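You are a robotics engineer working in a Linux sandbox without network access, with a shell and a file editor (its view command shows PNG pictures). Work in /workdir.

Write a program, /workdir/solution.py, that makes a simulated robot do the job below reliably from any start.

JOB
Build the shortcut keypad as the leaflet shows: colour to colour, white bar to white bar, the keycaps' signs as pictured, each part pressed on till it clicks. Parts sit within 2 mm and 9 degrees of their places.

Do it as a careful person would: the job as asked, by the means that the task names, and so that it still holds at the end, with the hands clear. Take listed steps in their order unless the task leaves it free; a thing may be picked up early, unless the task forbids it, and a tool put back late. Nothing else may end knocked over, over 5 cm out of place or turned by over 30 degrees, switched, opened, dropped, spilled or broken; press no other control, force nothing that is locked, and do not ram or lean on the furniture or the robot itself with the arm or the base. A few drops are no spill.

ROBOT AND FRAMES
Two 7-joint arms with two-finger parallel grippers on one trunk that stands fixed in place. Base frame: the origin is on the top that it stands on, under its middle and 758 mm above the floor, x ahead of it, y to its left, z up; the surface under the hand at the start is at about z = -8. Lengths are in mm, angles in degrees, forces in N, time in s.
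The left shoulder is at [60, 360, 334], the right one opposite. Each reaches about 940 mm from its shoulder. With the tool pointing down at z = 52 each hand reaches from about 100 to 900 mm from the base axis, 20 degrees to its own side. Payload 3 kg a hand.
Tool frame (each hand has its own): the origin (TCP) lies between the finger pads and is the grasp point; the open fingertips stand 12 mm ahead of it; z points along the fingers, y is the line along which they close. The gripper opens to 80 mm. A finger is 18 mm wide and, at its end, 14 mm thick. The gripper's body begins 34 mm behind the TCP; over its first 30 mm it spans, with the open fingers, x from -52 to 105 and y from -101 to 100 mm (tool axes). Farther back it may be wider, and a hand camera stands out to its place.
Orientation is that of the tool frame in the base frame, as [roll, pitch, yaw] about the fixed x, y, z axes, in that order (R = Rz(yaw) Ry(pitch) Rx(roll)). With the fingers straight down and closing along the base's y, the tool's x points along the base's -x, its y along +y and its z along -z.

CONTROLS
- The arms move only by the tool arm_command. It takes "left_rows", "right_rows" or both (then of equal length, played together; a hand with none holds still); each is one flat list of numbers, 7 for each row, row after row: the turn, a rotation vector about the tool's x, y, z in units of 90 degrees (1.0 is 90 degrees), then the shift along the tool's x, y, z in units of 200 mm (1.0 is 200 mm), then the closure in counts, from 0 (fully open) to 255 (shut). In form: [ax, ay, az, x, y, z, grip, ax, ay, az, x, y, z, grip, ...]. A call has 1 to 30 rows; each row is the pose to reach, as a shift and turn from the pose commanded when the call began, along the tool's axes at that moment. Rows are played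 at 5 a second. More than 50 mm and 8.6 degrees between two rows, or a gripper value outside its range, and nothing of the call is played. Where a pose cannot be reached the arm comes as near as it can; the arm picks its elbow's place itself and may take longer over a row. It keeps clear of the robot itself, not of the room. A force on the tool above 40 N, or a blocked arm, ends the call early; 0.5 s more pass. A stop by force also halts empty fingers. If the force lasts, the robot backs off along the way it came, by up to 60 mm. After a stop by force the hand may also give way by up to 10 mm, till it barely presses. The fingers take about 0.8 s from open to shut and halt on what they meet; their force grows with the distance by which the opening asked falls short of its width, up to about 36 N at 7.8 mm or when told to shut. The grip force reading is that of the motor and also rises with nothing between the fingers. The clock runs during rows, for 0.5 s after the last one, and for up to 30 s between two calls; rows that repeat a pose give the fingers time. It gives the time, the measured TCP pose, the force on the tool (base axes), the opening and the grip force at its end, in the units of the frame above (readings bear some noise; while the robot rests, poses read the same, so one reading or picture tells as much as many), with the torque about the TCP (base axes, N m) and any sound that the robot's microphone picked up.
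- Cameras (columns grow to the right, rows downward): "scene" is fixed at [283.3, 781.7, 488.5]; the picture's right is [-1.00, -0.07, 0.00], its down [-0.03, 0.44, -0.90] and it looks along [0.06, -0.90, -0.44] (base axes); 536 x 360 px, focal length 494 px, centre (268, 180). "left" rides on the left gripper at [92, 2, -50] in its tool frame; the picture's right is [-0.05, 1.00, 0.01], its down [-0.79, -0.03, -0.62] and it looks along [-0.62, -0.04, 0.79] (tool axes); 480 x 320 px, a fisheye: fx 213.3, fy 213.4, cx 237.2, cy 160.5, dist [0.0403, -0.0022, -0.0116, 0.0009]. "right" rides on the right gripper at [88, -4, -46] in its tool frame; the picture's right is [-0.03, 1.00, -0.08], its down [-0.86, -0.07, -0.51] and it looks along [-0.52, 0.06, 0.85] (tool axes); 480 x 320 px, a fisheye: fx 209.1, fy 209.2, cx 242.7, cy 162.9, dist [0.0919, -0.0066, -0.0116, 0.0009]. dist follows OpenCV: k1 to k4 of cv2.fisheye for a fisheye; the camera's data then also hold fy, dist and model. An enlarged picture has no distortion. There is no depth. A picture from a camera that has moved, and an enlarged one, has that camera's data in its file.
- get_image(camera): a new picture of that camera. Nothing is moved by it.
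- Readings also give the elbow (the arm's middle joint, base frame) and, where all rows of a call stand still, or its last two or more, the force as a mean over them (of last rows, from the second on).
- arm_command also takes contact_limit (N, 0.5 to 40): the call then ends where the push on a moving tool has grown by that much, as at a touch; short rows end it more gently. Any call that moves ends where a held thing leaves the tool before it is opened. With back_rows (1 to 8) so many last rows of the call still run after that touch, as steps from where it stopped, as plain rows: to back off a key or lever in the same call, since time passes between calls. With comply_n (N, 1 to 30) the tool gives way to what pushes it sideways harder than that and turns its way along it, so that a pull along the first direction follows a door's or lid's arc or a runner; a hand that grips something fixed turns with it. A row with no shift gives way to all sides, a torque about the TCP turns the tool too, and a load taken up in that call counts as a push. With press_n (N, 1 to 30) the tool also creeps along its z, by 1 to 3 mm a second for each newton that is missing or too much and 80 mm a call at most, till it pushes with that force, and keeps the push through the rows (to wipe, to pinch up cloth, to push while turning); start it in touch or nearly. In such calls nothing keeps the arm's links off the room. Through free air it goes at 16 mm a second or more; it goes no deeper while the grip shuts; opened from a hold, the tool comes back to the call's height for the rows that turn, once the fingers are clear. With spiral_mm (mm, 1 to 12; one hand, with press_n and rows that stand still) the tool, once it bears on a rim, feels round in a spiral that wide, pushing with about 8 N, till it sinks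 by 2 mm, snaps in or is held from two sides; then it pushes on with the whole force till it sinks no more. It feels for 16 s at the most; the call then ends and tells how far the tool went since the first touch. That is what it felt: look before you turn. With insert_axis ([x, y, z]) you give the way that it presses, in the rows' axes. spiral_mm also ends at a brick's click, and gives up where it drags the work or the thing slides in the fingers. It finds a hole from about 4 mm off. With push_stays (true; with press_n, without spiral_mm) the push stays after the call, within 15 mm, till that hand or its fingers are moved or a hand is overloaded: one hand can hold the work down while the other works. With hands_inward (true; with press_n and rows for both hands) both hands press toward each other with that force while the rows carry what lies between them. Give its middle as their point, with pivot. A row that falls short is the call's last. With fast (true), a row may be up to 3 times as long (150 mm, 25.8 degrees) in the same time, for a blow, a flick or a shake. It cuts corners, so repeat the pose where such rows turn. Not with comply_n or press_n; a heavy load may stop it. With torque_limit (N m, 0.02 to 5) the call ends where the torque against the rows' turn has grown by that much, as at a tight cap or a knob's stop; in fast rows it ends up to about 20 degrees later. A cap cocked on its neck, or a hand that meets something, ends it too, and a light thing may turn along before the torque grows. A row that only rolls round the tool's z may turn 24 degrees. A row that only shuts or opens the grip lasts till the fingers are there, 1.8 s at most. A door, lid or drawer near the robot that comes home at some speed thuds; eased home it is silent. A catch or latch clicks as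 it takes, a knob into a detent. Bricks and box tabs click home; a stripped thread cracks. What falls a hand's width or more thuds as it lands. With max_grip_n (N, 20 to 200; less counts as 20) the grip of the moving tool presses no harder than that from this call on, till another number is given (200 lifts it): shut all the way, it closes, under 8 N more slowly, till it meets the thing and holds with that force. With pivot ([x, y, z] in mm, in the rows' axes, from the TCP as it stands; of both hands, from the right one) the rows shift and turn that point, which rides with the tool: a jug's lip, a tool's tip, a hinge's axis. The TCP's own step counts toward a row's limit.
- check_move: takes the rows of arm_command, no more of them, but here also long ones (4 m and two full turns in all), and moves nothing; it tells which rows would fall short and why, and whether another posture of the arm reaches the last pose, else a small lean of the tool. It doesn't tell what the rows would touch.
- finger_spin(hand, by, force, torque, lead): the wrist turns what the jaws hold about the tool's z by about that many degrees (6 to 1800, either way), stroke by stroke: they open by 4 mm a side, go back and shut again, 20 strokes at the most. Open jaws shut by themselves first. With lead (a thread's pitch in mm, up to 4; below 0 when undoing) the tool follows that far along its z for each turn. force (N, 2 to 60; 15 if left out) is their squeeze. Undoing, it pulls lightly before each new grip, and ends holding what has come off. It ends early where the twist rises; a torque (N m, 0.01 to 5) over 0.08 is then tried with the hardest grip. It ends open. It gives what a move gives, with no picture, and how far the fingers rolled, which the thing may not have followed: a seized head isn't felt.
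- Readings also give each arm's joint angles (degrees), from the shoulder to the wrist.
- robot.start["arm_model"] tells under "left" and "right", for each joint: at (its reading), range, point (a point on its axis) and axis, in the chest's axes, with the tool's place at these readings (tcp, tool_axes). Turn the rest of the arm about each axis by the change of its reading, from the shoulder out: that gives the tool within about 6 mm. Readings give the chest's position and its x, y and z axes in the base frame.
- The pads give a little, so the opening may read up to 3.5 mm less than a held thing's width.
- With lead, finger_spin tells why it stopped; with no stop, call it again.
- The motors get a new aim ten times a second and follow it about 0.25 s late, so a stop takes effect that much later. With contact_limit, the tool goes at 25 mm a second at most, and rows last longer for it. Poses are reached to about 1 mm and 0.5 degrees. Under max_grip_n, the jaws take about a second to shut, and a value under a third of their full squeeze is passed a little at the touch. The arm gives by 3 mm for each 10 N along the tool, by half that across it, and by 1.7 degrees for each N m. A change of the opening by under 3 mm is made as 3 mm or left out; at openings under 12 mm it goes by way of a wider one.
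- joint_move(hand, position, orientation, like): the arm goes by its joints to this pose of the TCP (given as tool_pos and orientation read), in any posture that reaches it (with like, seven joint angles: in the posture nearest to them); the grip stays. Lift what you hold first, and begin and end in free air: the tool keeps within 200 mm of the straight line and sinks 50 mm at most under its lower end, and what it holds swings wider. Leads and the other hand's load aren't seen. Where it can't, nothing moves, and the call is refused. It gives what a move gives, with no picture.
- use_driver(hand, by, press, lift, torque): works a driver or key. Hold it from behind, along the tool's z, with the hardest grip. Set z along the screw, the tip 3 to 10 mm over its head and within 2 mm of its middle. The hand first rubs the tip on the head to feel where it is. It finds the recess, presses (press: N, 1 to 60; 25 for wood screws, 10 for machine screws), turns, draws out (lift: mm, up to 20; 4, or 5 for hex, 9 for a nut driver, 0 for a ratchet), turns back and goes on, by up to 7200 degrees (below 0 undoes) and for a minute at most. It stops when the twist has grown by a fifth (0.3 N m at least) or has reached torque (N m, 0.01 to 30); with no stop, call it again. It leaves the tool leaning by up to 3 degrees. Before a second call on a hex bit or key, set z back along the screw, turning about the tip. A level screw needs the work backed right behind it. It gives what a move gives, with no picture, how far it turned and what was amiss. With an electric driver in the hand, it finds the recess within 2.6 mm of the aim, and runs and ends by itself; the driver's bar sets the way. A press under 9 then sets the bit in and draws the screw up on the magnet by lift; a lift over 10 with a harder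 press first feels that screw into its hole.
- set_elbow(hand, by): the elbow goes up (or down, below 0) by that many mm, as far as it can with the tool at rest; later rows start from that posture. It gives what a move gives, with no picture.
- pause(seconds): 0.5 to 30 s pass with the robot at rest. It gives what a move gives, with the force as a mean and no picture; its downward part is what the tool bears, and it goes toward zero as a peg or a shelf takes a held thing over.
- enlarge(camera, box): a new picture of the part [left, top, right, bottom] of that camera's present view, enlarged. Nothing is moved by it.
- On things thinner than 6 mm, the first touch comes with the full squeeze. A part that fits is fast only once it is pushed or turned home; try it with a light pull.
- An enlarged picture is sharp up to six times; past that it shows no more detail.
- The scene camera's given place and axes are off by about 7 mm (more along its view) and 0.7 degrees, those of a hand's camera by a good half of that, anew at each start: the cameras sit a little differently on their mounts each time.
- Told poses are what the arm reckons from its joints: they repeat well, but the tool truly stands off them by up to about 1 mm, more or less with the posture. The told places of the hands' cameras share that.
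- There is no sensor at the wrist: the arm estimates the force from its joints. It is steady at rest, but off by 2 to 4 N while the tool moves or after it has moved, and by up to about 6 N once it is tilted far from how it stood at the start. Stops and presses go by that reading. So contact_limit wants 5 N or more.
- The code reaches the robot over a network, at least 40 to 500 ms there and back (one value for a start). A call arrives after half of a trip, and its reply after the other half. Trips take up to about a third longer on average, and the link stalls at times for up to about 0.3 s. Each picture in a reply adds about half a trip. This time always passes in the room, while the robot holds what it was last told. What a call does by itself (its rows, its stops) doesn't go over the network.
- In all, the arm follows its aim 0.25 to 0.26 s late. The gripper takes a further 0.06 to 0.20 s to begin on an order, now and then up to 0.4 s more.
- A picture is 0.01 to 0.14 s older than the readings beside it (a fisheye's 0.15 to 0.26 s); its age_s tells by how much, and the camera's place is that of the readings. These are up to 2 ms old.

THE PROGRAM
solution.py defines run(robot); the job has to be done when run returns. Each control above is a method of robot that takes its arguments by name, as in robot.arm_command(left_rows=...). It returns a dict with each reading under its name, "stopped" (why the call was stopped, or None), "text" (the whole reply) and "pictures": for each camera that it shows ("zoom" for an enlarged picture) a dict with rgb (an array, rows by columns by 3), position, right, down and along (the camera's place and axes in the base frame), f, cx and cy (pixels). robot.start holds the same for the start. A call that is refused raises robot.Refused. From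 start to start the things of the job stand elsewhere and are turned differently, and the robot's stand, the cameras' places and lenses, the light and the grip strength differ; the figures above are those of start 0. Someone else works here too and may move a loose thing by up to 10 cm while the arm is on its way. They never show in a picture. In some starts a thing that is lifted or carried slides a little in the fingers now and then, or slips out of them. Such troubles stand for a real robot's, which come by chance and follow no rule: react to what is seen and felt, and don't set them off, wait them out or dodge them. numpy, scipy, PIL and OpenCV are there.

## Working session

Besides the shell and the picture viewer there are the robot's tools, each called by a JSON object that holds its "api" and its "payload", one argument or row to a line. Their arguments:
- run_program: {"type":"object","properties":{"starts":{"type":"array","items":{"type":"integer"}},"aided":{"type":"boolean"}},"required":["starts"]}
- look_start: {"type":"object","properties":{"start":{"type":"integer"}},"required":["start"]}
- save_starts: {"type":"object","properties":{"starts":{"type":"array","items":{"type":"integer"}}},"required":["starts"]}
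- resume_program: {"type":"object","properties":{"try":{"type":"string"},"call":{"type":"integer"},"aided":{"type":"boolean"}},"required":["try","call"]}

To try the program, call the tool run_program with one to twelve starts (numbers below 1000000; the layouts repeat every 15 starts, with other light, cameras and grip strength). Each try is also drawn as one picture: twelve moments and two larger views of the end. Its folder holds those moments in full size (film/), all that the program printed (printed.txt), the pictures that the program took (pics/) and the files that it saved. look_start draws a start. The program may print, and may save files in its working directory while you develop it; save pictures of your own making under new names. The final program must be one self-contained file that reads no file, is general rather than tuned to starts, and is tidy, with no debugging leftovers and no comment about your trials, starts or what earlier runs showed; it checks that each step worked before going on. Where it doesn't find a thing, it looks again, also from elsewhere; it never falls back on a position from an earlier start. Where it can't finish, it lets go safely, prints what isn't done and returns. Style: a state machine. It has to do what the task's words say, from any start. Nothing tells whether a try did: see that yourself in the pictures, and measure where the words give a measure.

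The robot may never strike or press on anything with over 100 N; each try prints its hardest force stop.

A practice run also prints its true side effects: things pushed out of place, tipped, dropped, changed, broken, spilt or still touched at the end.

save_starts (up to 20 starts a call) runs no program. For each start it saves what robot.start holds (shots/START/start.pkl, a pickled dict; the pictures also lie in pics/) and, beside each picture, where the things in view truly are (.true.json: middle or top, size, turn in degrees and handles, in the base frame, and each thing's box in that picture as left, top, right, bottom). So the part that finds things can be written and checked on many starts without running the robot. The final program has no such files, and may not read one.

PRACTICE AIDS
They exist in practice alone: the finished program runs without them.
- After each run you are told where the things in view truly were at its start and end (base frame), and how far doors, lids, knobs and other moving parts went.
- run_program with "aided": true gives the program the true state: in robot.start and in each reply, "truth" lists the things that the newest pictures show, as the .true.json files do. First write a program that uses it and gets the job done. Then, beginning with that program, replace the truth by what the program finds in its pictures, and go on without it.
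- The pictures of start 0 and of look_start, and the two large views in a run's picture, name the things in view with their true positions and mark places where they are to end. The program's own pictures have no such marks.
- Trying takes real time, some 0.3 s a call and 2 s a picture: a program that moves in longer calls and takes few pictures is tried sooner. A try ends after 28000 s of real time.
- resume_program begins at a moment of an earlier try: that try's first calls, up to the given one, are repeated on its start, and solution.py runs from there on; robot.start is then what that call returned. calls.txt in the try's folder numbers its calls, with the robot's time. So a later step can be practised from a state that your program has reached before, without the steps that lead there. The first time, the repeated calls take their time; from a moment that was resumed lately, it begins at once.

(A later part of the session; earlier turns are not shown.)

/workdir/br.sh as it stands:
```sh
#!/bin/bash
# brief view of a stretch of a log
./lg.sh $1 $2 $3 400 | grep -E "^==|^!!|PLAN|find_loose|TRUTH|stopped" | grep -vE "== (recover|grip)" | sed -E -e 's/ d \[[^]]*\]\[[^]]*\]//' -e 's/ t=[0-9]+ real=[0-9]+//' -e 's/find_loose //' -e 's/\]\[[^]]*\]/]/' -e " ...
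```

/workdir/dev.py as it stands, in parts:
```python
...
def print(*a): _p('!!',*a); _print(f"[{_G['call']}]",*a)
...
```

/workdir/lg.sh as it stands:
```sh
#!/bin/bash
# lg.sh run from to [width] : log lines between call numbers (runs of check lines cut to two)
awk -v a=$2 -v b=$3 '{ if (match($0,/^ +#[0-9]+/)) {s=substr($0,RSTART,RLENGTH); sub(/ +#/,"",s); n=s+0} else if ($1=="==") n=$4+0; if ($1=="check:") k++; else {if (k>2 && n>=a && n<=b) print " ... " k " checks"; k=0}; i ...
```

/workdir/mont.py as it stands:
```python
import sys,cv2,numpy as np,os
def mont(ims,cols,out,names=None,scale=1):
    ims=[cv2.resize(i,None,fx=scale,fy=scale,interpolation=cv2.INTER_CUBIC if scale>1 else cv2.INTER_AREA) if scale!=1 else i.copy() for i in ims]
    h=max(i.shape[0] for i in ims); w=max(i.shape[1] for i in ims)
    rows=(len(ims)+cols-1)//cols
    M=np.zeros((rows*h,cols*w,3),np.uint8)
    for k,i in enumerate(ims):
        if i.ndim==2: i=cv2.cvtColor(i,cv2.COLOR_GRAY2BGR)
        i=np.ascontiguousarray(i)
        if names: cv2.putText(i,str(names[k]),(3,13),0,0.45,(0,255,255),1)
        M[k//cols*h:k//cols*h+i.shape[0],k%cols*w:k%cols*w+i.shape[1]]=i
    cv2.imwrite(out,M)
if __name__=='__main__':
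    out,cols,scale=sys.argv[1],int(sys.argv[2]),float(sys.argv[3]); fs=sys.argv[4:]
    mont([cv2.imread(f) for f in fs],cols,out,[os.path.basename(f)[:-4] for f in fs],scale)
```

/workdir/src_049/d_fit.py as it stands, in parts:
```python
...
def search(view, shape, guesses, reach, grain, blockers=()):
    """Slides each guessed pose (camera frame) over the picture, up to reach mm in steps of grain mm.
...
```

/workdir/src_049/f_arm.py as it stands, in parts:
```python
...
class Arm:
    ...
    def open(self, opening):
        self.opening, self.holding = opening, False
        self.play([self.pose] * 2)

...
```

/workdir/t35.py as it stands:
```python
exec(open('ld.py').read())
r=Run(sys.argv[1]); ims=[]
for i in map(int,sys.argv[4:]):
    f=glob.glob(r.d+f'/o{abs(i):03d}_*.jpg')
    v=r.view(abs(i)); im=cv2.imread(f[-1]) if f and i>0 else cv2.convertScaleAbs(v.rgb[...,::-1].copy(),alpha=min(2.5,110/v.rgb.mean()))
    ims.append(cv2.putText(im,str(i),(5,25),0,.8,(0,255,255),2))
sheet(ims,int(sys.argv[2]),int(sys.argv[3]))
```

```bash
cd /workdir && for r in 029_start33 031_start55 031_start56 038_start76 049_start132; do echo "#### $r"; grep -n -B7 -A1 "passed its limit" runs/$r/log.txt | grep -E "#|==" | sed -e 's/  */ /g' | cut -c1-170 | grep -v touch | tail -26; done; grep -B6 -A1 "passed its limit" runs/049_start133/log.txt | sed -e 's/  */ /g' | cut -c1-120; sed -n 98,104p runs/049_start133/calls.txt | cut -c1-600
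```

```text
#### 029_start33
39- #52 2r [307.1, -201.0, 141.6] F [-2.5, -1.7, -1.1] gap 0.0 
42- #57 11r [277.0, -202.7, 34.9] F [-0.1, -2.8, -0.7] gap 0.0 
43: #58 10r [276.2, -202.6, 24.1] F [0.1, -3.2, -1.7] gap 0.0 ['stopped in row 10 (right hand): the force on the tool passed its limit at 48 N (the readings are from afte
44- #59 4r [275.9, -202.3, 58.9] F [-0.8, -2.4, -1.5] gap 0.0 
171-== insert call 97 t=115 real=99 right display
172- #98 6r [221.2, -212.7, 30.9] F [-1.7, -1.9, 0.0] gap 39.8 
173-== press call 98 t=118 real=101 right display
174- #99 4r [221.4, -212.3, 29.6] F [-3.5, -2.5, 6.1] gap 39.8 
175- #100 4r [221.5, -212.3, 29.4] F [-5.9, -2.7, 14.7] gap 39.8 
176: #101 4r [221.5, -212.9, 27.8] F [-0.6, -1.2, -1.7] gap 39.8 ['heard: snap', 'stopped in row 4 (right hand): the force on the tool passed its limit at 56 N (the readi
177- #102 2r [221.5, -212.6, 27.7] F [0.2, -2.2, -1.3] gap 49.8 
#### 031_start55
389-== insert call 256 t=257 real=233 left orange switch
390- #257 7r [225.6, 71.6, 27.1] F [-0.9, 1.5, 4.0] gap 13.9 
391-== press call 257 t=259 real=235 left orange switch
392- #258 4r [225.7, 71.6, 27.0] F [-2.3, 3.6, 13.5] gap 13.7 
393- #259 4r [225.7, 71.6, 26.8] F [-2.8, 4.7, 21.2] gap 13.7 
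394- #260 4r [225.9, 71.5, 25.9] F [-2.7, 5.0, 24.3] gap 13.7 
395: #261 3r [225.5, 71.5, 25.2] F [-1.6, 0.8, 1.4] gap 13.7 ['heard: snap', 'stopped in row 1 (left hand): the force on the tool passed its limit at 40 N (the readings a
396-== release call 261 t=263 real=240 left orange switch
#### 031_start56
219- #136 8r [267.7, 196.5, 27.1] F [-2.6, -3.4, 8.0] gap 13.4 
220-== press call 136 t=153 real=148 right yellow switch
221- #137 4r [267.7, 196.5, 27.1] F [-3.4, -5.6, 12.6] gap 13.2 
222- #138 4r [267.7, 196.5, 27.1] F [-3.4, -4.9, 16.2] gap 13.2 
223- #139 4r [267.7, 196.5, 27.1] F [-4.2, -7.0, 20.8] gap 13.2 
224- #140 4r [267.5, 196.6, 25.9] F [-2.4, -8.3, 21.9] gap 13.2 
225: #141 4r [267.5, 196.3, 22.4] F [0.1, -0.2, 0.5] gap 13.2 ['heard: snap', 'stopped in row 3 (right hand): the force on the tool passed its limit at 66 N (the readings
226-== release call 141 t=160 real=155 right yellow switch
521- #363 4r [316.0, 203.0, 29.4] F [-1.4, -7.1, 14.3] gap 13.2 
522- #364 4r [316.0, 203.0, 29.3] F [-1.8, -8.0, 20.1] gap 13.2 
523- #365 4r [315.9, 203.3, 28.0] F [-2.8, -8.5, 22.4] gap 13.2 
524- #366 4r [315.9, 203.4, 27.0] F [-4.0, -7.1, 23.7] gap 13.2 
525- #367 3r [315.9, 203.4, 26.8] F [-1.4, -5.8, 25.4] gap 13.2 
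526- #368 3r [315.8, 203.4, 26.6] F [-1.9, -6.9, 27.5] gap 13.2 
527- #369 3r [315.8, 203.3, 26.4] F [-2.3, -8.0, 30.0] gap 13.2 
528: #370 10r [315.5, 202.6, 24.1] F [-1.2, -0.2, 1.0] gap 13.2 ['stopped in row 3 (right hand): the force on the tool passed its limit at 61 N (the readings are from aft
529-== release call 370 t=418 real=388 right orange switch
591- #413 4r [337.0, 181.8, 29.7] F [-5.2, -6.8, 14.9] gap 13.1 
592- #414 4r [337.1, 181.8, 29.6] F [-5.1, -6.1, 18.6] gap 13.1 
593- #415 4r [337.0, 181.8, 29.4] F [-6.1, -8.1, 22.8] gap 13.2 
594- #416 4r [336.7, 181.6, 27.3] F [-3.2, -6.0, 23.4] gap 13.2 
595- #417 4r [336.6, 181.8, 26.7] F [-3.4, -6.8, 25.0] gap 13.2 
596- #418 3r [336.6, 181.7, 26.6] F [-3.2, -5.9, 27.8] gap 13.2 
597- #419 3r [336.6, 181.7, 26.3] F [-3.3, -6.9, 29.8] gap 13.2 
598: #420 10r [336.2, 180.9, 24.1] F [-1.4, -0.4, 0.5] gap 13.2 ['stopped in row 6 (right hand): the force on the tool passed its limit at 50 N (the readings are from aft
599-== release call 420 t=479 real=438 right blue switch
#### 038_start76
466-== press call 347 t=341 real=297 left purple switch
467- #348 4r [343.0, -186.6, 26.0] F [-1.1, 3.1, 4.9] gap 13.8 
468- #349 4r [342.9, -186.6, 25.9] F [-0.6, 3.3, 8.4] gap 13.8 
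469- #350 4r [342.9, -186.6, 25.8] F [-1.4, 5.3, 12.8] gap 13.8 
470- #351 4r [342.9, -186.4, 24.7] F [-2.8, 4.2, 14.7] gap 13.8 ['heard: snap'] 
471- #352 6r [342.9, -186.4, 24.6] F [-0.5, 2.9, 8.7] gap 13.8 
472- #353 4r [342.9, -186.3, 24.7] F [0.1, -1.2, 2.0] gap 13.8 
473: #354 2r [341.8, -185.4, 23.7] F [-1.0, 1.8, 1.6] gap 23.8 ['stopped in row 2 (left hand): the force on the tool passed its limit at 40 N (the readings are from after
474- #355 4r [342.1, -185.1, 55.6] F [-0.7, 0.9, -2.7] gap 23.8 
#### 049_start132
377- #276 4r [293.4, 269.2, 35.4] F [-0.6, -5.5, 17.2] gap 14.0 
378- #277 4r [293.4, 269.2, 35.3] F [-1.7, -4.8, 20.5] gap 14.0 
379- #278 3r [293.2, 269.0, 34.8] F [-1.8, -5.8, 20.7] gap 14.0 
380- #279 3r [293.0, 268.3, 30.3] F [0.9, 1.3, 13.6] gap 14.0 ['heard: snap'] 
381- #280 7r [293.0, 268.4, 30.3] F [-2.2, -6.1, 10.8] gap 14.0 
382- #281 5r [293.0, 268.5, 30.3] F [-0.8, -5.7, 5.4] gap 14.0 
383- #282 3r [292.9, 268.5, 30.3] F [0.1, -3.4, 1.4] gap 14.0 
384: #283 2r [292.8, 268.4, 30.5] F [-0.1, 1.1, 0.4] gap 24.0 ['heard: pop', 'stopped in row 1 (right hand): the force on the tool passed its limit at 40 N (the readings 
385- #284 4r [292.7, 268.5, 62.8] F [-0.7, 0.6, -0.3] gap 24.6 
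 #96 6r [301.3, 167.9, 31.2] F [1.0, 0.8, -0.9] gap 40.0 
== press call 96 t=136 real=163 left display
 #97 4r [301.5, 167.8, 30.1] F [1.3, -0.8, -0.9] gap 40.0 
 #98 4r [301.6, 167.8, 29.8] F [0.6, 0.4, 6.3] gap 40.0 
 #99 4r [301.7, 167.8, 29.6] F [-0.5, 0.9, 13.5] gap 40.0 
 #100 4r [301.7, 168.0, 29.3] F [-1.9, 1.4, 19.7] gap 40.0 
 #101 3r [301.2, 168.3, 28.7] F [0.9, -1.1, -0.2] gap 40.0 ['heard: snap', 'stopped in row 3 (left hand): the force on t
 #102 2r [301.2, 168.1, 29.2] F [0.6, -2.7, -2.2] gap 50.0 
98 138.8 s arm_command
99 140.4 s arm_command
100 141.9 s arm_command
101 143.1 s arm_command
102 144.5 s arm_command
103 146.0 s arm_command
104 146.2 s enlarge
```

```bash
cd /workdir && cat > t53.py <<'E'
import glob,re,numpy as np,sys
rows=[]
for r in sorted(glob.glob('runs/0[2-9]*')):
    try: L=open(r+'/log.txt').read().split('\n')
    except: continue
    st='';prev=None
    for l in L:
        if l.startswith('== '): w=l.split(); st=w[1]; name=' '.join(w[7:])
        m=re.search(r'#(\d+) (\d+)r.*?\[([-\d.]+), ([-\d.]+), ([-\d.]+)\] F \[([-\d.]+), ([-\d.]+), ([-\d.]+)\] gap ([\d.]+)',l)
        if m:
            v=np.array([float(x) for x in m.groups()])
            if 'snap' in l and prev is not None:
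                s=re.search(r'limit at (\d+)',l)
                rows.append((r[5:],st,name,prev,v,int(s.group(1)) if s else 0))
            prev=v
print(len(rows))
for kind in ('display','switch','keycap','knob'):
    R=[x for x in rows if x[2].endswith(kind) and x[1]=='press']
    f=np.array([x[3][7] for x in R]); dz=np.array([x[4][4]-x[3][4] for x in R])
    print(kind,len(R),'F before',np.histogram(f,[-9,5,8,11,14,17,20,23,26,40])[0],'dz pct',np.percentile(dz,[0,2,10,50,90]).round(1))
for x in rows:
    if x[2]=='display' and x[3][7]>13: print(x[0],x[1],'F',x[3][5:8],'->',x[4][5:8],'d',(x[4]-x[3])[2:5].round(1),x[4][8],x[5])
print('pushes')
for x in rows:
    if x[1]=='push': print(x[0],x[2],'F',x[3][5:8],'->',x[4][5:8],'d',(x[4]-x[3])[2:5].round(1),x[5])
E
python t53.py | cut -c1-140
```

```text
1290
display 81 F before [ 3  5  6 16 17 18 10  4  2] dz pct [-4.5 -1.6 -1.4 -1.  -0.7]
switch 488 F before [61 34 56 97 93 92 47  7  1] dz pct [-5.3 -3.5 -1.7 -1.1 -0.8]
keycap 448 F before [40 52 89 93 76 56 42  0  0] dz pct [-5.5 -1.7 -1.3 -1.  -0.8]
knob 136 F before [22 10 23 29 34 12  6  0  0] dz pct [-9.1 -4.  -2.  -1.2 -0.9]
022_start15 press F [-3.1 -0.5 15.2] -> [-6.8 -1.3 20.5] d [-0.1 -0.3 -0.9] 40.3 0
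023_start20 press F [-3.5 -6.7 19. ] -> [-3.8 -7.8 22.3] d [-0.7 -0.1 -0.7] 40.4 0
023_start21 press F [-2.8  6.1 27.3] -> [-3.9  7.1 28.1] d [-0.4  0.2 -0.8] 17.9 0
029_start33 press F [-5.9 -2.7 14.7] -> [-0.6 -1.2 -1.7] d [ 0.  -0.6 -1.6] 39.8 56
029_start35 press F [-1.  -5.  16.3] -> [-2.7 -7.  20.8] d [ 0.1 -0.3 -0.8] 40.5 0
029_start37 press F [-2.3  5.5 23.8] -> [-2.6  6.3 26.4] d [-0.3  0.4 -1.2] 39.2 0
029_start39 press F [-3.3 -6.  17.8] -> [-1.8 -7.9 21.1] d [-0.2 -0.2 -0.8] 40.6 0
029_start42 press F [-0.5 -9.7 23.3] -> [-2.8 -6.5 23.5] d [ 0.1 -0.5 -0.9] 18.7 0
031_start45 press F [-4.8  3.  14.1] -> [-5.6  3.4 17.2] d [-0.2  0.3 -1. ] 40.0 0
031_start46 press F [ 2.  -3.2 16.5] -> [-2.5 -1.5 21. ] d [-0.5 -0.3 -1.1] 18.1 0
031_start53 press F [-1.7  1.7 13.5] -> [-1.3  4.9 18.5] d [-0.1  0.1 -1. ] 38.9 0
031_start54 press F [-1.4 -9.3 25.9] -> [-2.  -6.4 28.8] d [ 0.  -0.2 -1.3] 18.7 0
031_start56 press F [-2.8 -7.1 21.8] -> [-3.3 -8.1 23.9] d [ 0.  -0.2 -1. ] 17.6 0
031_start57 press F [-1.5 -7.8 26.2] -> [-2.  -8.8 28. ] d [ 0.2 -0.2 -0.7] 18.6 0
031_start58 press F [-1.5  0.4 14. ] -> [ 0.   2.8 19.2] d [ 0.3  0.3 -0.9] 40.3 0
031_start59 press F [-1.1 -5.2 17.9] -> [ 0.  -8.4 24.2] d [-0.2 -0.4 -0.8] 40.3 0
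036_start45 press F [-3.3  2.6 13.1] -> [-4.9  3.  16.9] d [-0.4  0.3 -0.9] 40.3 0
036_start54 push F [-1.8 -8.8 25.4] -> [-3.1 -7.6 28.3] d [-0.2 -0.4 -0.6] 0.0 0
036_start61 press F [-3.  -4.  21.9] -> [-3.2 -4.1 21.2] d [-0.2 -0.5 -1.2] 18.3 0
036_start71 push F [-3.9 -9.4 28.7] -> [-1.9 -6.6 27. ] d [ 0.  -0.3 -1. ] 0.0 0
036_start72 push F [-2.9 -8.4 22. ] -> [-3.3 -8.2 25. ] d [ 0.   0.  -1.2] 0.0 0
038_start63 press F [-4.3 -0.8 13.2] -> [-6.9 -0.6 20.4] d [ 0.1  0.5 -1.4] 40.0 0
038_start69 push F [-3.3 -7.6 21.2] -> [-2.9 -7.3 23. ] d [ 0.2 -0.1 -0.9] 0.0 0
038_start74 press F [-0.9  1.5 17.3] -> [-0.3  1.4 21.7] d [ 0.3  0.3 -0.9] 40.5 0
038_start76 press F [ 0.   0.4 14.2] -> [-2.9 -0.8 22.6] d [-0.3 -0.6 -1.2] 18.4 0
040_start16 press F [-2.6 -1.6 20.2] -> [-6.7 -2.2 21.2] d [-0.3 -0.3 -1.1] 18.0 0
040_start20 press F [-3.5 -8.6 23.2] -> [ 0.9 -1.1  4.2] d [ 0.1 -0.1 -0.8] 18.8 0
042_start102 push F [-3.4 -6.3 18.3] -> [-3.6 -8.  21.1] d [-0.3 -0.3 -0.8] 0.0 0
042_start104 press F [-2.3  3.1 14.3] -> [-3.4  2.7 19. ] d [-0.2 -0.1 -1. ] 40.0 0
042_start90 press F [-4.3  1.1 19.7] -> [-4.3  0.3 19.5] d [-0.5  0.4 -0.9] 40.2 0
042_start93 press F [-1.3  5.3 18.3] -> [-3.8  7.7 21.3] d [-0.2  0.2 -0.5] 18.5 0
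042_start99 press F [-2.2 -5.6 17.9] -> [-4.6 -7.  21.2] d [-0.1 -0.4 -0.9] 40.8 0
043_start21 push F [-2.4  5.9 26.9] -> [-3.   5.8 30.3] d [-0.4  0.1 -0.7] 0.0 0
043_start26 press F [-1.5 -6.  20.8] -> [-1.6 -6.9 23.5] d [-0.1 -0.3 -0.7] 37.7 0
043_start29 press F [-2.1  1.7 13.2] -> [-4.3  2.  17.9] d [-0.3  0.2 -1.3] 40.5 0
044_start20 press F [-4.1 -7.7 20.7] -> [-3.9 -4.2 19.6] d [-0.3 -0.3 -1.2] 40.4 0
044_start23 press F [-3.4 -6.8 21.8] -> [-3.7 -8.5 22.3] d [ 0.1 -0.3 -1. ] 38.6 0
045_start105 press F [-2.7 -5.4 19.4] -> [-3.3 -6.5 20.7] d [-0.1 -0.2 -0.7] 40.2 0
045_start107 press F [-3.  -0.7 13.5] -> [-3.4  2.3 18.1] d [-0.3  0.4 -1.1] 18.0 0
045_start111 push F [-3.1  2.7 20. ] -> [-4.6  2.8 22.7] d [-0.4  0.3 -1. ] 0.0 0
045_start112 press F [-1.2  3.3 18.9] -> [-1.5  2.6 21.1] d [-0.2  0.3 -1.1] 39.2 0
045_start113 press F [-2.  2. 15.] -> [-4.1  1.5 19.6] d [-0.3  0.2 -1.4] 38.9 0
045_start114 press F [-0.1 -7.4 18.4] -> [-0.1 -4.6 17. ] d [-0.1 -0.5 -1.2] 40.7 0
047_start105 press F [-2.1 -3.5 16.6] -> [-4.6 -4.8 19.8] d [-0.3 -0.4 -0.9] 40.2 0
047_start108 press F [-0.3  3.2 15.8] -> [-2.2  2.1 18.1] d [ 0.   0.4 -0.8] 18.4 0
047_start113 press F [ 1.4  2.1 17.4] -> [-2.  3. 22.] d [-0.4  0.2 -1. ] 38.9 0
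047_start114 press F [-1.3 -2.9 20.8] -> [-2.  -2.5 20.9] d [-0.2 -0.4 -0.6] 40.7 0
047_start117 press F [-2.6 -7.  21.4] -> [-2.7 -5.6 21.3] d [-0.1 -0.5 -1.1] 18.5 0
048_start118 press F [-0.1  0.6 15.1] -> [-2.2  3.8 19.6] d [ 0.1  0.3 -1.2] 40.3 0
048_start121 press F [-3.3 -1.4 17.7] -> [-3.3 -1.4  9.9] d [-0.2 -0.2 -1.1] 18.4 0
048_start122 press F [-3.5  3.  21.3] -> [-1.   5.4 24.3] d [-0.3  0.3 -0.9] 18.0 0
048_start123 press F [-1.5  3.1 17. ] -> [-1.8  5.3 21.5] d [-0.2  0.  -0.7] 18.4 0
048_start124 press F [-1.   1.6 13.2] -> [-1.3  1.3 18.4] d [-0.5 -0.1 -1.1] 39.7 0
048_start125 press F [-0.4 -4.6 21.4] -> [-0.8 -5.9 22.2] d [ 0.1 -0.3 -1.1] 40.5 0
048_start126 press F [-1.5  0.3 15.1] -> [-2.6  2.5 19.3] d [-0.2  0.1 -1. ] 17.8 0
048_start127 press F [-3.9  2.2 18.5] -> [-3.4  2.8 21.4] d [-0.4  0.2 -1. ] 39.2 0
048_start130 press F [-2.9 -0.6 17.6] -> [-2.7 -0.6 20.3] d [-0.4  0.2 -1.3] 18.2 0
048_start131 press F [-0.4 -4.3 14.4] -> [ 1.2 -5.6 16.9] d [-0.3 -0.3 -1.1] 37.8 0
049_start132 push F [-0.9 -5.  20.8] -> [-2.1 -4.8 22.7] d [-0.1 -0.6 -0.9] 0.0 0
049_start133 press F [-1.9  1.4 19.7] -> [ 0.9 -1.1 -0.2] d [-0.5  0.3 -0.6] 40.0 105
049_start134 press F [-3.   0.7 13.1] -> [-3.4 -0.1 15.5] d [-0.2  0.5 -0.9] 40.1 0
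049_start136 press F [-1.1 -3.8 16.1] -> [-2.4 -1.9 20.4] d [-0.6 -0.5 -0.9] 18.4 0
049_start138 press F [-1.   4.1 17.2] -> [-1.3  5.8 20.4] d [-0.3  0.4 -1. ] 18.3 0
049_start139 press F [ 1.2  0.1 13.2] -> [-0.4 -2.2 14.9] d [-0.1 -0.3 -1.2] 39.5 0
049_start140 push F [-2.8 -6.1 24.9] -> [-4.3 -7.5 28.1] d [-0.3 -0.3 -1. ] 0.0 0
049_start141 press F [-0.9  3.5 16.1] -> [-0.5  3.1 18.1] d [-0.4  0.1 -1.3] 17.7 0
049_start142 press F [-1.1  1.3 14. ] -> [-1.1  2.9 16.6] d [-0.1  0.4 -0.8] 39.4 0
049_start143 press F [-4.5  3.6 17.2] -> [-6.1  3.  20.6] d [-0.5 -0.1 -1. ] 38.6 0
pushes
023_start20 orange switch F [-1.8 -5.7 14.4] -> [-2.2 -8.6 17.6] d [-0.3 -0.4 -1. ] 0
023_start30 blue switch F [ 0.7 -3.6 17.1] -> [-1.2 -7.2 18.6] d [-0.1 -0.8 -1. ] 0
029_start33 knob F [-1.6 -3.9 13.1] -> [-2.  -3.7 19.7] d [-0.3 -0.3 -1. ] 0
029_start35 red switch F [-1.4 -6.4 17.7] -> [-2.5 -8.5 21.2] d [-0.1 -0.3 -0.8] 0
029_start35 knob F [-1.2 -7.  15.4] -> [ 0.2 -5.  17.3] d [-0.1 -0.3 -1. ] 0
029_start35 knob F [-2.3 -8.3 22.9] -> [-3.2 -7.  25.5] d [ 0.  -0.2 -1.1] 0
029_start37 red switch F [-2.3 -0.7 16.7] -> [-3.4  1.7 20.4] d [-0.2  0.6 -1. ] 0
029_start37 knob F [ 0.2  0.4 11.5] -> [ 0.6  2.  17.1] d [-0.3  0.4 -0.8] 0
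029_start39 green switch F [-3.3 -9.  35.1] -> [ 0.1  0.9 13.4] d [ 0.3 -1.3 -0.1] 0
029_start39 red switch F [-2.4 -3.2 18.6] -> [-2.2 -6.1 22.1] d [ 0.1 -0.6 -0.9] 0
029_start42 blue switch F [-3.  -7.8 27.3] -> [-2.7 -7.6 29.2] d [-0.1 -0.6 -1.1] 0
031_start56 red switch F [-2.9 -6.9 22.4] -> [-5.4 -8.  25.3] d [-0.1 -0.6 -1.2] 0
031_start56 orange switch F [-3.4 -5.4 20.2] -> [-4.7 -9.3 24.2] d [-0.1 -0.4 -1.1] 0
031_start56 blue switch F [-2.9 -5.  16.8] -> [-4.7 -6.7 19.8] d [ 0.1 -0.4 -0.8] 0
031_start56 green keycap F [-3.2 -4.6 20. ] -> [-2.2 -6.2 23. ] d [-0.2 -0.1 -1.1] 0
031_start57 red keycap F [-2.  -6.2 17. ] -> [-2.4 -7.5 19.5] d [ 0.   0.2 -0.8] 0
031_start57 knob F [-0.8 -5.2 14.2] -> [-1.7 -6.4 16.2] d [-0.1 -0.1 -1. ] 0
031_start58 purple switch F [-3.3  0.7 23.8] -> [-4.9  1.5 26.1] d [-0.4  0.3 -0.7] 0
031_start58 knob F [-4.7  0.9 17.6] -> [-7.2  2.8 21.3] d [-0.3  0.1 -0.5] 0
036_start45 red switch F [-0.6  1.2 15.8] -> [-1.2  0.9 21.5] d [-0.8  0.2 -1. ] 0
036_start45 blue keycap F [-3.4 -5.8 17.2] -> [-3.4 -7.2 20.4] d [ 0.1  0.2 -0.8] 0
036_start45 knob F [-1.4  3.  16.7] -> [-2.1  4.3 21.4] d [-0.2  0.3 -0.9] 0
036_start54 display F [-1.8 -8.8 25.4] -> [-3.1 -7.6 28.3] d [-0.2 -0.4 -0.6] 0
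036_start54 yellow switch F [-3.5 -7.5 27.6] -> [-2.1 -9.1 29.8] d [ 0.1 -0.6 -1.2] 0
036_start54 green switch F [-1.8 -7.  21.4] -> [-3.  -7.9 23.2] d [ 0.  -0.6 -0.7] 0
036_start54 orange switch F [ -3.1 -11.4  30.5] -> [-1.6 -8.9 29.2] d [-0.1 -0.4 -0.8] 0
036_start54 blue switch F [-2.1 -3.6 20.6] -> [-2.7 -6.6 23.6] d [ 0.6 -0.1 -1. ] 0
036_start61 purple switch F [-2.3  5.6 19.8] -> [-2.6  7.5 22.4] d [-0.2  0.5 -1.3] 0
036_start61 purple keycap F [-3.  -0.8 14.5] -> [-3.7 -0.6 18.8] d [-0.3  0.2 -1.1] 0
036_start71 display F [-3.9 -9.4 28.7] -> [-1.9 -6.6 27. ] d [ 0.  -0.3 -1. ] 0
036_start71 green switch F [-3.7 -3.9 14.1] -> [-3.  -7.4 17.8] d [ 0.  -0.4 -1. ] 0
036_start71 purple switch F [-1.4 -5.  18.6] -> [-1.9 -7.5 21.8] d [-0.1 -0.6 -0.6] 0
036_start71 purple keycap F [-1.8 -4.8 19.1] -> [-3.2 -7.2 23.4] d [-0.1 -0.4 -1. ] 0
036_start72 display F [-2.9 -8.4 22. ] -> [-3.3 -8.2 25. ] d [ 0.   0.  -1.2] 0
036_start72 green switch F [-3.5 -3.5 22.7] -> [ -4.5 -10.8  29.6] d [-0.7 -0.7 -0.3] 0
036_start72 purple switch F [-5.  -7.6 25.2] -> [-5.3 -8.3 27. ] d [ 0.1 -0.4 -0.8] 0
036_start72 purple keycap F [-5.5 -6.7 23.4] -> [-5.6 -5.5 26.1] d [ 0.1 -0.1 -0.9] 0
038_start60 orange switch F [-1.6 -4.4 16.2] -> [-2.6 -0.5 23.1] d [-0.3  0.7 -0.6] 0
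038_start69 display F [-3.3 -7.6 21.2] -> [-2.9 -7.3 23. ] d [ 0.2 -0.1 -0.9] 0
038_start69 purple switch F [-1.1 -6.5 23.1] -> [-3.3 -8.  25.8] d [-0.4 -0.7 -0.7] 0
038_start74 blue keycap F [-1.3 -2.8 21.9] -> [-1.6 -4.6 23.9] d [ 0.1  0.1 -1. ] 0
038_start76 knob F [-3.2 -3.  14.1] -> [-4.1 -2.9 17.2] d [-0.1  0.1 -1.2] 0
040_start17 orange switch F [-4.2 -6.  21. ] -> [-4.6 -6.4 23.3] d [-0.1 -0.1 -1.1] 0
040_start17 blue switch F [-1.5 -5.9 21.6] -> [-2.7 -7.6 24.8] d [ 0.1  0.  -1.5] 0
040_start17 knob F [-0.6 -1.8  6.1] -> [-2.7 -0.8 14.1] d [ 0.1  0.3 -1. ] 0
040_start20 red switch F [-3.5 -5.5 15.8] -> [-3.7 -6.6 18.6] d [-0.2 -0.3 -1.1] 0
040_start20 knob F [-0.7 -6.1 19.1] -> [-1.6 -7.7 21.2] d [-0.1 -0.2 -1. ] 0
040_start23 orange switch F [-0.6  2.  16.8] -> [-2.7  4.5 21.2] d [-0.3  0.6 -1.2] 0
042_start102 display F [-3.4 -6.3 18.3] -> [-3.6 -8.  21.1] d [-0.3 -0.3 -0.8] 0
042_start102 yellow switch F [-1.  -6.6 21.9] -> [-1.8 -7.7 23.9] d [-0.1 -0.6 -0.7] 0
042_start102 green switch F [-2.8 -9.1 28.1] -> [-1.  -8.1 29.4] d [-0.4 -0.2 -1.1] 0
042_start102 red switch F [-1.3 -5.1 20.7] -> [-2.  -7.4 23.8] d [-0.2 -0.3 -1. ] 0
042_start102 purple switch F [-2.9 -9.8 27.2] -> [-1.9 -7.8 28.8] d [-0.3 -0.4 -0.9] 0
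042_start102 blue switch F [-0.7 -4.9 13.5] -> [-1.7 -7.2 16.4] d [ 0.  -0.2 -0.9] 0
042_start104 blue switch F [-2.8 -2.  17.4] -> [-3.2 -4.7 21.2] d [-0.1 -0.3 -1. ] 0
042_start90 orange switch F [-1.7 -0.9 14.7] -> [-3.  -0.3 20.1] d [-0.3 -0.2 -1. ] 0
042_start90 blue switch F [-3.6 -4.9 18. ] -> [-3.  -6.7 22.6] d [ 0.  -0.3 -1. ] 0
042_start93 knob F [-1.9 -2.3 17.4] -> [-1.5 -3.6 20.5] d [-0.2 -0.1 -0.9] 0
042_start99 yellow switch F [-2.1 -9.5 29.1] -> [-1.1 -9.2 30.7] d [ 0.3 -0.5 -0.7] 0
042_start99 red switch F [-0.7 -8.5 20.9] -> [-0.2 -5.5 21.5] d [ 0.  -0.3 -0.9] 0
042_start99 orange switch F [-3.4 -9.7 35.1] -> [ 0.   2.5 11.3] d [-1.  -0.9  0. ] 0
043_start21 display F [-2.4  5.9 26.9] -> [-3.   5.8 30.3] d [-0.4  0.1 -0.7] 0
043_start21 red switch F [-3.8  2.9 19.7] -> [-3.6  3.  23.2] d [-0.3  0.2 -0.8] 0
043_start21 orange switch F [-1.1  2.1 18.9] -> [-3.   4.7 25.2] d [-0.2  0.6 -0.8] 0
043_start25 purple switch F [-4.4 -4.3 18.2] -> [-5.2 -5.4 21.4] d [-0.3 -0.5 -1.1] 0
043_start26 yellow switch F [-1.4 -6.5 17.5] -> [-1.8 -8.5 21.4] d [-0.3 -0.4 -1.2] 0
043_start26 green switch F [-0.9 -6.5 22.4] -> [-4.1 -7.  25. ] d [ 0.1 -0.3 -0.7] 0
043_start26 orange switch F [-1.1 -5.4 18.3] -> [-1.6 -7.5 21.1] d [ 0.1 -0.3 -0.9] 0
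043_start26 yellow keycap F [-1.2 -5.4 19.6] -> [-1.7 -7.1 22.1] d [ 0.1  0.2 -1.2] 0
043_start28 orange keycap F [-2.1 -0.1 17. ] -> [-0.9  0.4 20.4] d [ 0.1 -0.1 -0.7] 0
043_start29 green switch F [-2.2 -5.7 16.9] -> [-1.4 -6.  18.9] d [ 0.  -0.3 -1.1] 0
043_start29 red switch F [-0.5 -4.5 19.1] -> [-0.6 -7.4 23.5] d [-0.1 -0.3 -1.1] 0
044_start20 red switch F [-3. -8. 20.] -> [-3.  -9.4 22.9] d [-0.4 -0.5 -0.8] 0
044_start26 red switch F [-2.3 -8.5 22.2] -> [-1.3 -7.6 24.6] d [-0.1 -0.3 -1.3] 0
045_start105 red switch F [-1.1 -6.5 19.2] -> [-1.2 -8.5 22.6] d [ 0.3 -0.8 -0.9] 0
045_start106 purple switch F [-3.3  4.4 20.8] -> [-3.7 10.4 31.2] d [-0.5 -0.1 -0.9] 0
045_start109 red switch F [-1.3  4.4 25.7] -> [-6.2  4.4 33.1] d [-0.5  0.7 -0.7] 0
045_start109 knob F [-1.7  0.7  9.9] -> [-1.5  1.7  8.6] d [-0.1  0.  -1.1] 0
045_start109 knob F [-3.2  3.8 15. ] -> [-4.8  5.9 22.6] d [-0.1  0.1 -1. ] 0
045_start110 purple switch F [-2.3 -3.  21. ] -> [-3.3 -5.4 24.7] d [-0.2  0.2 -1.1] 0
045_start110 knob F [-3.9 -4.9 21.8] -> [-5.  -6.6 26.7] d [-0.1 -0.2 -1. ] 0
045_start110 knob F [-2.2 -7.  16.9] -> [-1.2 -7.2 19.2] d [-0.2  0.1 -0.8] 0
045_start111 display F [-3.1  2.7 20. ] -> [-4.6  2.8 22.7] d [-0.4  0.3 -1. ] 0
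045_start112 orange switch F [ 1.   0.2 17.4] -> [-0.3  1.1 22.5] d [-0.3  0.3 -1.2] 0
045_start113 green switch F [-1.2  0.5 10.2] -> [-3.   1.2 15.8] d [-0.1  0.5 -0.9] 0
045_start114 red switch F [ 0.2 -3.7 17.5] -> [-1.5 -4.7 19.9] d [ 0.5 -0.2 -0.8] 0
045_start114 orange switch F [ -0.6 -10.5  29.8] -> [ 0.3 -8.7 29.2] d [-0.2 -0.2 -1.1] 0
045_start114 blue switch F [-0.1 -8.4 24.4] -> [-0.8 -7.3 25.9] d [-0.3 -0.5 -1. ] 0
045_start114 yellow keycap F [-0.7 -6.3 20.5] -> [-2.  -6.3 21.8] d [-0.1 -0.1 -0.7] 0
045_start114 purple keycap F [ 0.3 -6.4 26. ] -> [ 0.2 -7.7 28.3] d [ 0.1  0.1 -0.7] 0
045_start114 orange keycap F [ 0.  -6.2 23.6] -> [-0.9 -8.  27.9] d [ 0.1 -0.2 -0.9] 0
045_start114 blue keycap F [-0.6 -6.8 20.8] -> [-1.2 -7.8 22.6] d [-0.1  0.  -1. ] 0
045_start114 knob F [ 2.  -4.  16.9] -> [ 0.4 -8.4 22.6] d [ 0.2  0.  -0.5] 0
047_start105 red switch F [-0.7 -5.9 18. ] -> [-2.1 -5.7 19. ] d [ 0.  -0.3 -1.1] 0
047_start105 purple keycap F [-1.4 -5.2 17.2] -> [-1.2 -6.6 20.5] d [ 0.1 -0.1 -1. ] 0
047_start105 knob F [ 0.1 -1.5  7. ] -> [-3.5  2.3 18.5] d [-0.3  0.3 -1. ] 0
047_start105 knob F [-0.5  1.1 15.7] -> [-1.8  2.5 21. ] d [-0.4  0.4 -0.9] 0
047_start114 orange switch F [ 2.4 -6.2 27.3] -> [ 1.  -6.5 31.6] d [-0.6 -0.4 -1. ] 0
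047_start114 orange keycap F [-0.3 -3.5 20.3] -> [ 1.  -1.5 19.2] d [-0.1  0.  -0.9] 0
047_start114 blue keycap F [ 1.2 -2.5 20.3] -> [ 0.9 -3.9 23. ] d [-0.1 -0.2 -1.1] 0
047_start119 blue switch F [-1.6 -4.1 19. ] -> [ 0.6 -4.  19.5] d [-0.1  0.1 -0.9] 0
047_start120 knob F [-3.2  2.5 12.7] -> [-0.2  3.  18.5] d [-0.3  0.4 -0.9] 0
048_start123 knob F [-1.3 -0.2 18.1] -> [-2.  -2.2 23. ] d [ 0.1 -0.1 -0.8] 0
048_start124 orange switch F [-0.8  2.  13.9] -> [-1.   2.6 17. ] d [-0.5  0.1 -1. ] 0
048_start124 knob F [-1.7  3.1 21.1] -> [-2.   5.2 25.6] d [-0.2  0.3 -0.7] 0
048_start125 purple switch F [-1.1 -6.5 20.3] -> [-0.2 -7.2 22.6] d [-0.3 -0.3 -1. ] 0
048_start125 blue switch F [-1.9 -6.  21.4] -> [ 1.  -6.3 23.4] d [ 0.  -0.7 -0.6] 0
048_start128 purple switch F [ 0.4  3.1 19.8] -> [-0.3  6.3 25.8] d [-0.7  0.1 -1. ] 0
048_start128 knob F [ 0.9  0.6 -0.6] -> [-2.6  1.2  9.2] d [-0.5  0.7 -9.1] 0
048_start129 green switch F [-1.3 -8.1 23.6] -> [-0.4 -9.  25.2] d [-0.1 -0.4 -0.8] 0
048_start131 orange switch F [-0.6 -5.2 14.2] -> [ 0.  -5.1 16.9] d [ 0.  -0.7 -0.9] 0
048_start131 blue keycap F [-1.1 -5.2 16.5] -> [-2.3 -4.6 18.9] d [ 0.2 -0.1 -1.2] 0
049_start132 display F [-0.9 -5.  20.8] -> [-2.1 -4.8 22.7] d [-0.1 -0.6 -0.9] 0
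049_start132 yellow switch F [-1.3 -4.6 25. ] -> [-1.4 -5.8 27.7] d [ 0.  -0.3 -0.8] 0
049_start132 green switch F [-1.2 -4.6 18.8] -> [-2.4 -3.6 21. ] d [-0.2 -0.2 -0.9] 0
049_start132 knob F [ 0.5 -4.2 22.2] -> [-0.3 -5.2 23.9] d [ 0.1 -0.3 -0.7] 0
049_start135 knob F [ 0.5  0.2 21.9] -> [ 1.   0.8 26. ] d [ 0.2  0.1 -1.2] 0
049_start137 orange switch F [-3.3  3.1 21.2] -> [-5.3  3.  24.4] d [-0.5  0.3 -0.8] 0
049_start138 knob F [ 0.  -1.9 17.7] -> [-3.3 -1.  20.6] d [ 0.1 -0.1 -0.9] 0
049_start140 display F [-2.8 -6.1 24.9] -> [-4.3 -7.5 28.1] d [-0.3 -0.3 -1. ] 0
049_start140 blue switch F [-3.7 -6.2 21. ] -> [-2.1 -8.5 23.9] d [-0.1 -0.2 -0.8] 0
049_start140 red keycap F [-2.3 -4.4 21.4] -> [-2.9 -4.3 25.1] d [-0.1 -0.3 -0.8] 0
049_start140 knob F [-0.7 -6.9 19.9] -> [-1.4 -5.7 23.3] d [-0.2 -0.1 -0.9] 0
049_start143 purple keycap F [-3.8  2.4 16.6] -> [-5.1  4.1 21.1] d [ 0.   0.1 -0.9] 0
049_start143 knob F [-4.3  4.2 13.3] -> [-3.9  3.2 15.8] d [-0.2 -0.1 -1. ] 0
```

```bash
cd /workdir && ./br.sh 049_start133 340 420 170 | head -50; grep -m1 "PART red keycap" runs/049_start133/log.txt; ls runs/049_start133 | grep red_keycap | head
```

```text
== check call 343 left green keycap
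== approach call 345 left red keycap
 PLAN cost 0.0 left yaw 270 rest None grasp 37/0 twist 36 radius 415 hand 72 fingers [30 4.8 ]
 v96 red keycap q=0.41 [263 -1.04 18] hue 0.47 tilt 0 under 3.7
!! Setback in approach: the red keycap is not where it was
== survey call 350 left red keycap
 v98 red keycap q=0.34 [268 120 37] hue 0.21 tilt 156 under 10
 v99 red keycap q=0.37 [264 -1.81 18] hue 0.37 tilt 0 under 3.7
 v98 red keycap q=0.06 [306 87 24] hue 0.68 tilt 180 under -0.3
 v98 red keycap q=0.00 [296 76 14] hue 0.30 tilt 0 under -0.3
 v100 red keycap q=0.39 [ 453 -150 4.95] hue 0.00 tilt 119 under -20
 v100 red keycap q=0.50 [ 396 -150 29] hue 0.35 tilt 58 under 7.4
 v102 red keycap q=0.31 [268 118 37] hue 0.23 tilt 158 under 10
 v103 red keycap q=0.27 [263 -1.18 18] hue 0.42 tilt 0 under 3.7
 v104 red keycap q=0.41 [499 12 2.12] hue 0.01 tilt 99 under -20
 v102 red keycap q=0.00 [298 73 14] hue 0.32 tilt 0 under -0.3
 v102 red keycap q=0.00 [314 90 14] hue 0.53 tilt 0 under -0.3
 v105 red keycap q=0.50 [ 453 -144 4.93] hue 0.01 tilt 119 under -20
 v105 red keycap q=0.23 [ 415 -155 -0.03] hue 0.12 tilt 43 under -20
 v104 red keycap q=0.32 [476 -3.05 -6.22] hue 0.19 tilt 0 under -20
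 v107 red keycap q=0.41 [273 128 14] hue 0.21 tilt 0 under -0.3
 v108 red keycap q=0.50 [263 -1.63 18] hue 0.32 tilt 0 under 3.7
 v109 red keycap q=0.45 [496 -0.29 4.1 ] hue 0.01 tilt 109 under -20
 v107 red keycap q=0.00 [313 91 14] hue 0.44 tilt 0 under -0.3
 v107 red keycap q=0.00 [295 77 14] hue 0.29 tilt 0 under -0.3
 v110 red keycap q=0.45 [ 447 -162 2.01] hue 0.00 tilt 98 under -20
 v110 red keycap q=0.59 [ 420 -158 5.46] hue 0.09 tilt 118 under -20
 v109 red keycap q=0.41 [470 -16 -6.22] hue 0.17 tilt 0 under -20
== approach call 373 left red keycap
 PLAN cost 1.0 left yaw 0 rest None grasp 37/0 twist -54 radius 415 hand 68 fingers [32 25]
 v111 red keycap q=0.31 [263 -0.81 18] hue 0.45 tilt 0 under 3.7
!! Setback in approach: the red keycap is not where it was
== survey call 378 left red keycap
 v113 red keycap q=0.35 [268 121 35] hue 0.20 tilt 153 under 7.7
 v114 red keycap q=0.51 [503 -2.24 7.01] hue 0.02 tilt 146 under -20
 v115 red keycap q=0.38 [264 -1.34 18] hue 0.37 tilt 0 under 3.7
 v113 red keycap q=0.00 [314 91 14] hue 0.45 tilt 0 under -0.3
 v113 red keycap q=0.00 [295 77 14] hue 0.29 tilt 0 under -0.3
 v113 red keycap q=0.35 [328 40 35] hue 0.12 tilt 99 under 12
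 v116 red keycap q=0.27 [ 415 -159 4.42] hue 0.35 tilt 180 under -20
 v116 red keycap q=0.22 [ 448 -147 2.07] hue 0.21 tilt 99 under -20
 v118 red keycap q=0.45 [273 111 22] hue 0.25 tilt 64 under -0.3
 v119 red keycap q=0.29 [264 -1.55 18] hue 0.42 tilt 0 under 3.7
 v120 red keycap q=0.50 [ 453 -144 4.63] hue 0.01 tilt 116 under -20
 v118 red keycap q=0.00 [314 89 14] hue 0.49 tilt 0 under -0.3
 v118 red keycap q=0.00 [294 77 14] hue 0.30 tilt 0 under -0.3
 v120 red keycap q=0.34 [ 422 -157 4.92] hue 0.05 tilt 119 under -20
 v121 red keycap q=0.38 [476 -1.8 4.49] hue 0.03 tilt 112 under -20
== approach call 394 left red keycap
 PLAN cost 9.9 left yaw None rest [236. -74 23] grasp -10/58 twist -11 radius 323 hand 87 fingers [22 1.64]
   PART red keycap True [263.59  -1.59  18.07][  0.    0.  -16.4]
o096_approach_red_keycap.jpg
o111_approach_red_keycap.jpg
o122_approach_red_keycap.jpg
```

```bash
cd /workdir && cat rp.py ld.py t41.py | head -70; grep -E "find_(loose|held)" runs/049_start133/log.txt | grep -E "v(2[0-9]|[3-9][0-9]) " | awk '{printf "%s %s %s %s hue %s; ",$2,$3,$4,$5,$(NF-4)}' | cut -c1-2500; python t35.py 049_start133 3 420 -96 96 -111 -9 -10 -12
```

```text
import glob,pickle,time,sys
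for _f in sorted(glob.glob('src/[a-h]_*.py')): exec(open(_f).read())
from mont import mont
np.set_printoptions(precision=2,suppress=True,linewidth=200)
def show(p): return f'{p[:3,3]}{turn_of(p).round(1)}'
class Run:
    def __init__(s,d):
        s.d=glob.glob('runs/'+d+'*')[0]; D=pickle.load(open(s.d+'/fits.pkl','rb')); s.log=D['log']; s.V=D['views']; s.files=sorted(glob.glob(s.d+'/pics/*_zoom.png'),key=lambda f:int(f.split('/')[-1].split('_')[0]))
        s.files=s.files[-len(s.V):]
    def view(s,i):
        v=s.V[i]; m=Mount(v['told']); m.true=v['true']; pic=dict(v['pic']); pic['rgb']=cv2.imread(s.files[i-1])[...,::-1]
        w=View(pic,m,v['gap']); w.id=i; return w
    def bench(s,e):
        b=Bench(); b.size=e['size']; b.level=e['level']; b.case.pose=e['case']; b.case.found=True
        for p,st in zip(b.parts,e.get('parts',[])): p.pose,p.found,p.seated=st
        t=b.case if e['name']=='case' else b.board if e['name']=='board' else b.parts[e['index']] if 'index' in e else next(p for p in b.parts if p.name==e['name'])
        return b,t
def overlay(view,shape,pose,blockers=(),text=None):
    im=cv2.convertScaleAbs(view.rgb[...,::-1].copy(),alpha=min(2.5,100/view.rgb.mean()))
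    o=Outline(view,shape,pose,blockers); o.snap(max(2,.4*o.px_per_mm))
    e=abs(((o.pixels-o.targets)*o.normals).sum(1))
    for u,f,k in zip(o.pixels,o.found,e): cv2.circle(im,(int(u[0]*16),int(u[1]*16)),20 if o.px_per_mm>4 else 10,(0,255,0) if f and k<max(.7,.17*o.px_per_mm) else (255,0,255),-1,cv2.LINE_AA,4)
    if text: cv2.putText(im,text,(3,14),0,.5,(0,255,255),1)
    return im
exec(open('rp.py').read())
def pname(n): return n.replace('key switch','switch').replace('volume ','')
def load(d):
    r=Run(d); D=pickle.load(open(r.d+'/data.pkl','rb')); return r,D
def mkbench(D):
    b=Bench(); b.size=D['size']; b.level=D['level']; b.case.pose=D['case']; b.case.found=True; b.paints=D['paints']
    for p in b.parts: p.pose=np.eye(4)
    return b
def target(r,e):
    v=r.view(e['view']); c=[t for t in e['truth'] if t['name']==e['name']]
    return v,min(c,key=lambda t:norm(v.project(np.array(t['centre'],float))-v.size/2)) if c else None
RUNS=['039_start%d'%s for s in (16,17,20,22,23)]
def sheet(ims,cols,size,out='v/a.png'):
    ims=[cv2.resize(i,(size,size),interpolation=cv2.INTER_AREA) for i in ims]; ims+=[ims[0]*0]*(-len(ims)%cols)
    cv2.imwrite(out,np.vstack([np.hstack(ims[i:i+cols]) for i in range(0,len(ims),cols)]))
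exec(open('ld.py').read())
import types
r=Run(sys.argv[1]); s=int(sys.argv[1].split('start')[1])%15
e=next(e for e in r.log if e['state']=='approach' and e['view']>=int(sys.argv[2])); b,t=r.bench(e); b.board.pose=next(x for x in r.log if x['name']=='board')['pose']; b.room=np.load(r.d+'/room.npy')
st=pickle.load(open(f'shots/{s}/start.pkl','rb')); arms=[Arm(types.SimpleNamespace(start=st),x) for x in('left','right')]; P=Planner(b,arms); P.lay_out_tray()
print(t.name,b.seat(t)[:3,3])
for arm in arms:
    for g in P.grasps(t):
        c,y=P.endings(arm,t,g); a,z=t.pose@g,spun(b.seat(t),y)@g
        f=lambda x:f'tw {arm.twist(x):4.0f} slack {arm.slack(at_height(x,b.level+44)):4.0f} body {P.body_room(x):4.0f} hand {P.hand_room(x):3.0f}'
        print(arm.side[0],f'{yaw_of(g@DOWN):4.0f}/{np.degrees(np.arcsin(g[2,0])):3.0f} pick {P.cost(arm,t,t.pose,g):5.1f}',f(a),f'| end {c:5.1f}',f(z))
v20 display q=0.22 [ hue 0.00; v21 display q=0.54 [302.5 hue 0.00; v21 display q=0.32 [274.36 hue 0.00; v21 yellow switch q=0.74 hue 0.01; v21 purple switch q=0.21 hue 0.02; v21 blue switch q=0.25 hue 0.01; v21 blue switch q=0.28 hue 0.00; v21 yellow keycap q=0.44 hue 0.02; v21 green keycap q=0.00 hue 0.30; v22 green keycap q=0.28 hue 0.02; v23 red keycap q=0.19 hue 0.21; v21 purple keycap q=0.85 hue 0.03; v21 purple keycap q=0.45 hue 0.00; v21 purple keycap q=0.45 hue 0.00; v21 blue keycap q=0.34 hue 0.00; v21 blue keycap q=0.35 hue 0.00; v22 knob q=0.29 [330.17 hue 0.00; v22 knob q=0.29 [330.17 hue 0.00; v24 display q=0.99 [ hue 0.00; v25 display q=0.91 [ hue 0.00; v27 display q=0.90 [301.43 hue 0.15; v29 display q=0.86 [302.02 hue 0.00; v32 yellow switch q=0.89 hue 0.02; v33 yellow switch q=0.95 hue 0.00; v35 yellow switch q=0.97 hue 0.15; v37 yellow switch q=0.96 hue 0.00; v40 green switch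 q=0.91 hue 0.06; v41 green switch q=0.89 hue 0.10; v43 green switch q=0.97 hue 0.15; v45 green switch q=0.91 hue 0.00; v48 red switch q=0.93 hue 0.01; v49 red switch q=0.93 hue 0.02; v51 red switch q=0.98 hue 0.16; v53 red switch q=0.98 hue 0.00; v56 purple switch q=0.94 hue 0.00; v57 purple switch q=0.98 hue 0.00; v59 purple switch q=0.93 hue 0.16; v61 purple switch q=0.94 hue 0.00; v64 orange switch q=0.96 hue 0.00; v65 orange switch q=0.97 hue 0.00; v67 orange switch q=0.98 hue 0.17; v69 orange switch q=0.98 hue 0.00; v72 blue switch q=0.96 hue 0.00; v73 blue switch q=0.95 hue 0.01; v75 blue switch q=0.91 hue 0.49; v77 blue switch q=0.95 hue 0.02; v80 yellow keycap q=0.86 hue 0.00; v81 yellow keycap q=0.99 hue 0.01; v83 yellow keycap q=0.99 hue 0.15; v85 yellow keycap q=0.99 hue 0.03; v88 green keycap q=0.83 hue 0.15; v89 green keycap q=0.91 hue 0.08; v91 green keycap q=0.86 hue 0.15; v93 green keycap q=0.89 hue 0.03; v96 red keycap q=0.41 hue 0.47; v98 red keycap q=0.34 hue 0.21; v99 red keycap q=0.37 hue 0.37; v98 red keycap q=0.06 hue 0.68; v98 red keycap q=0.00 hue 0.30; 
```

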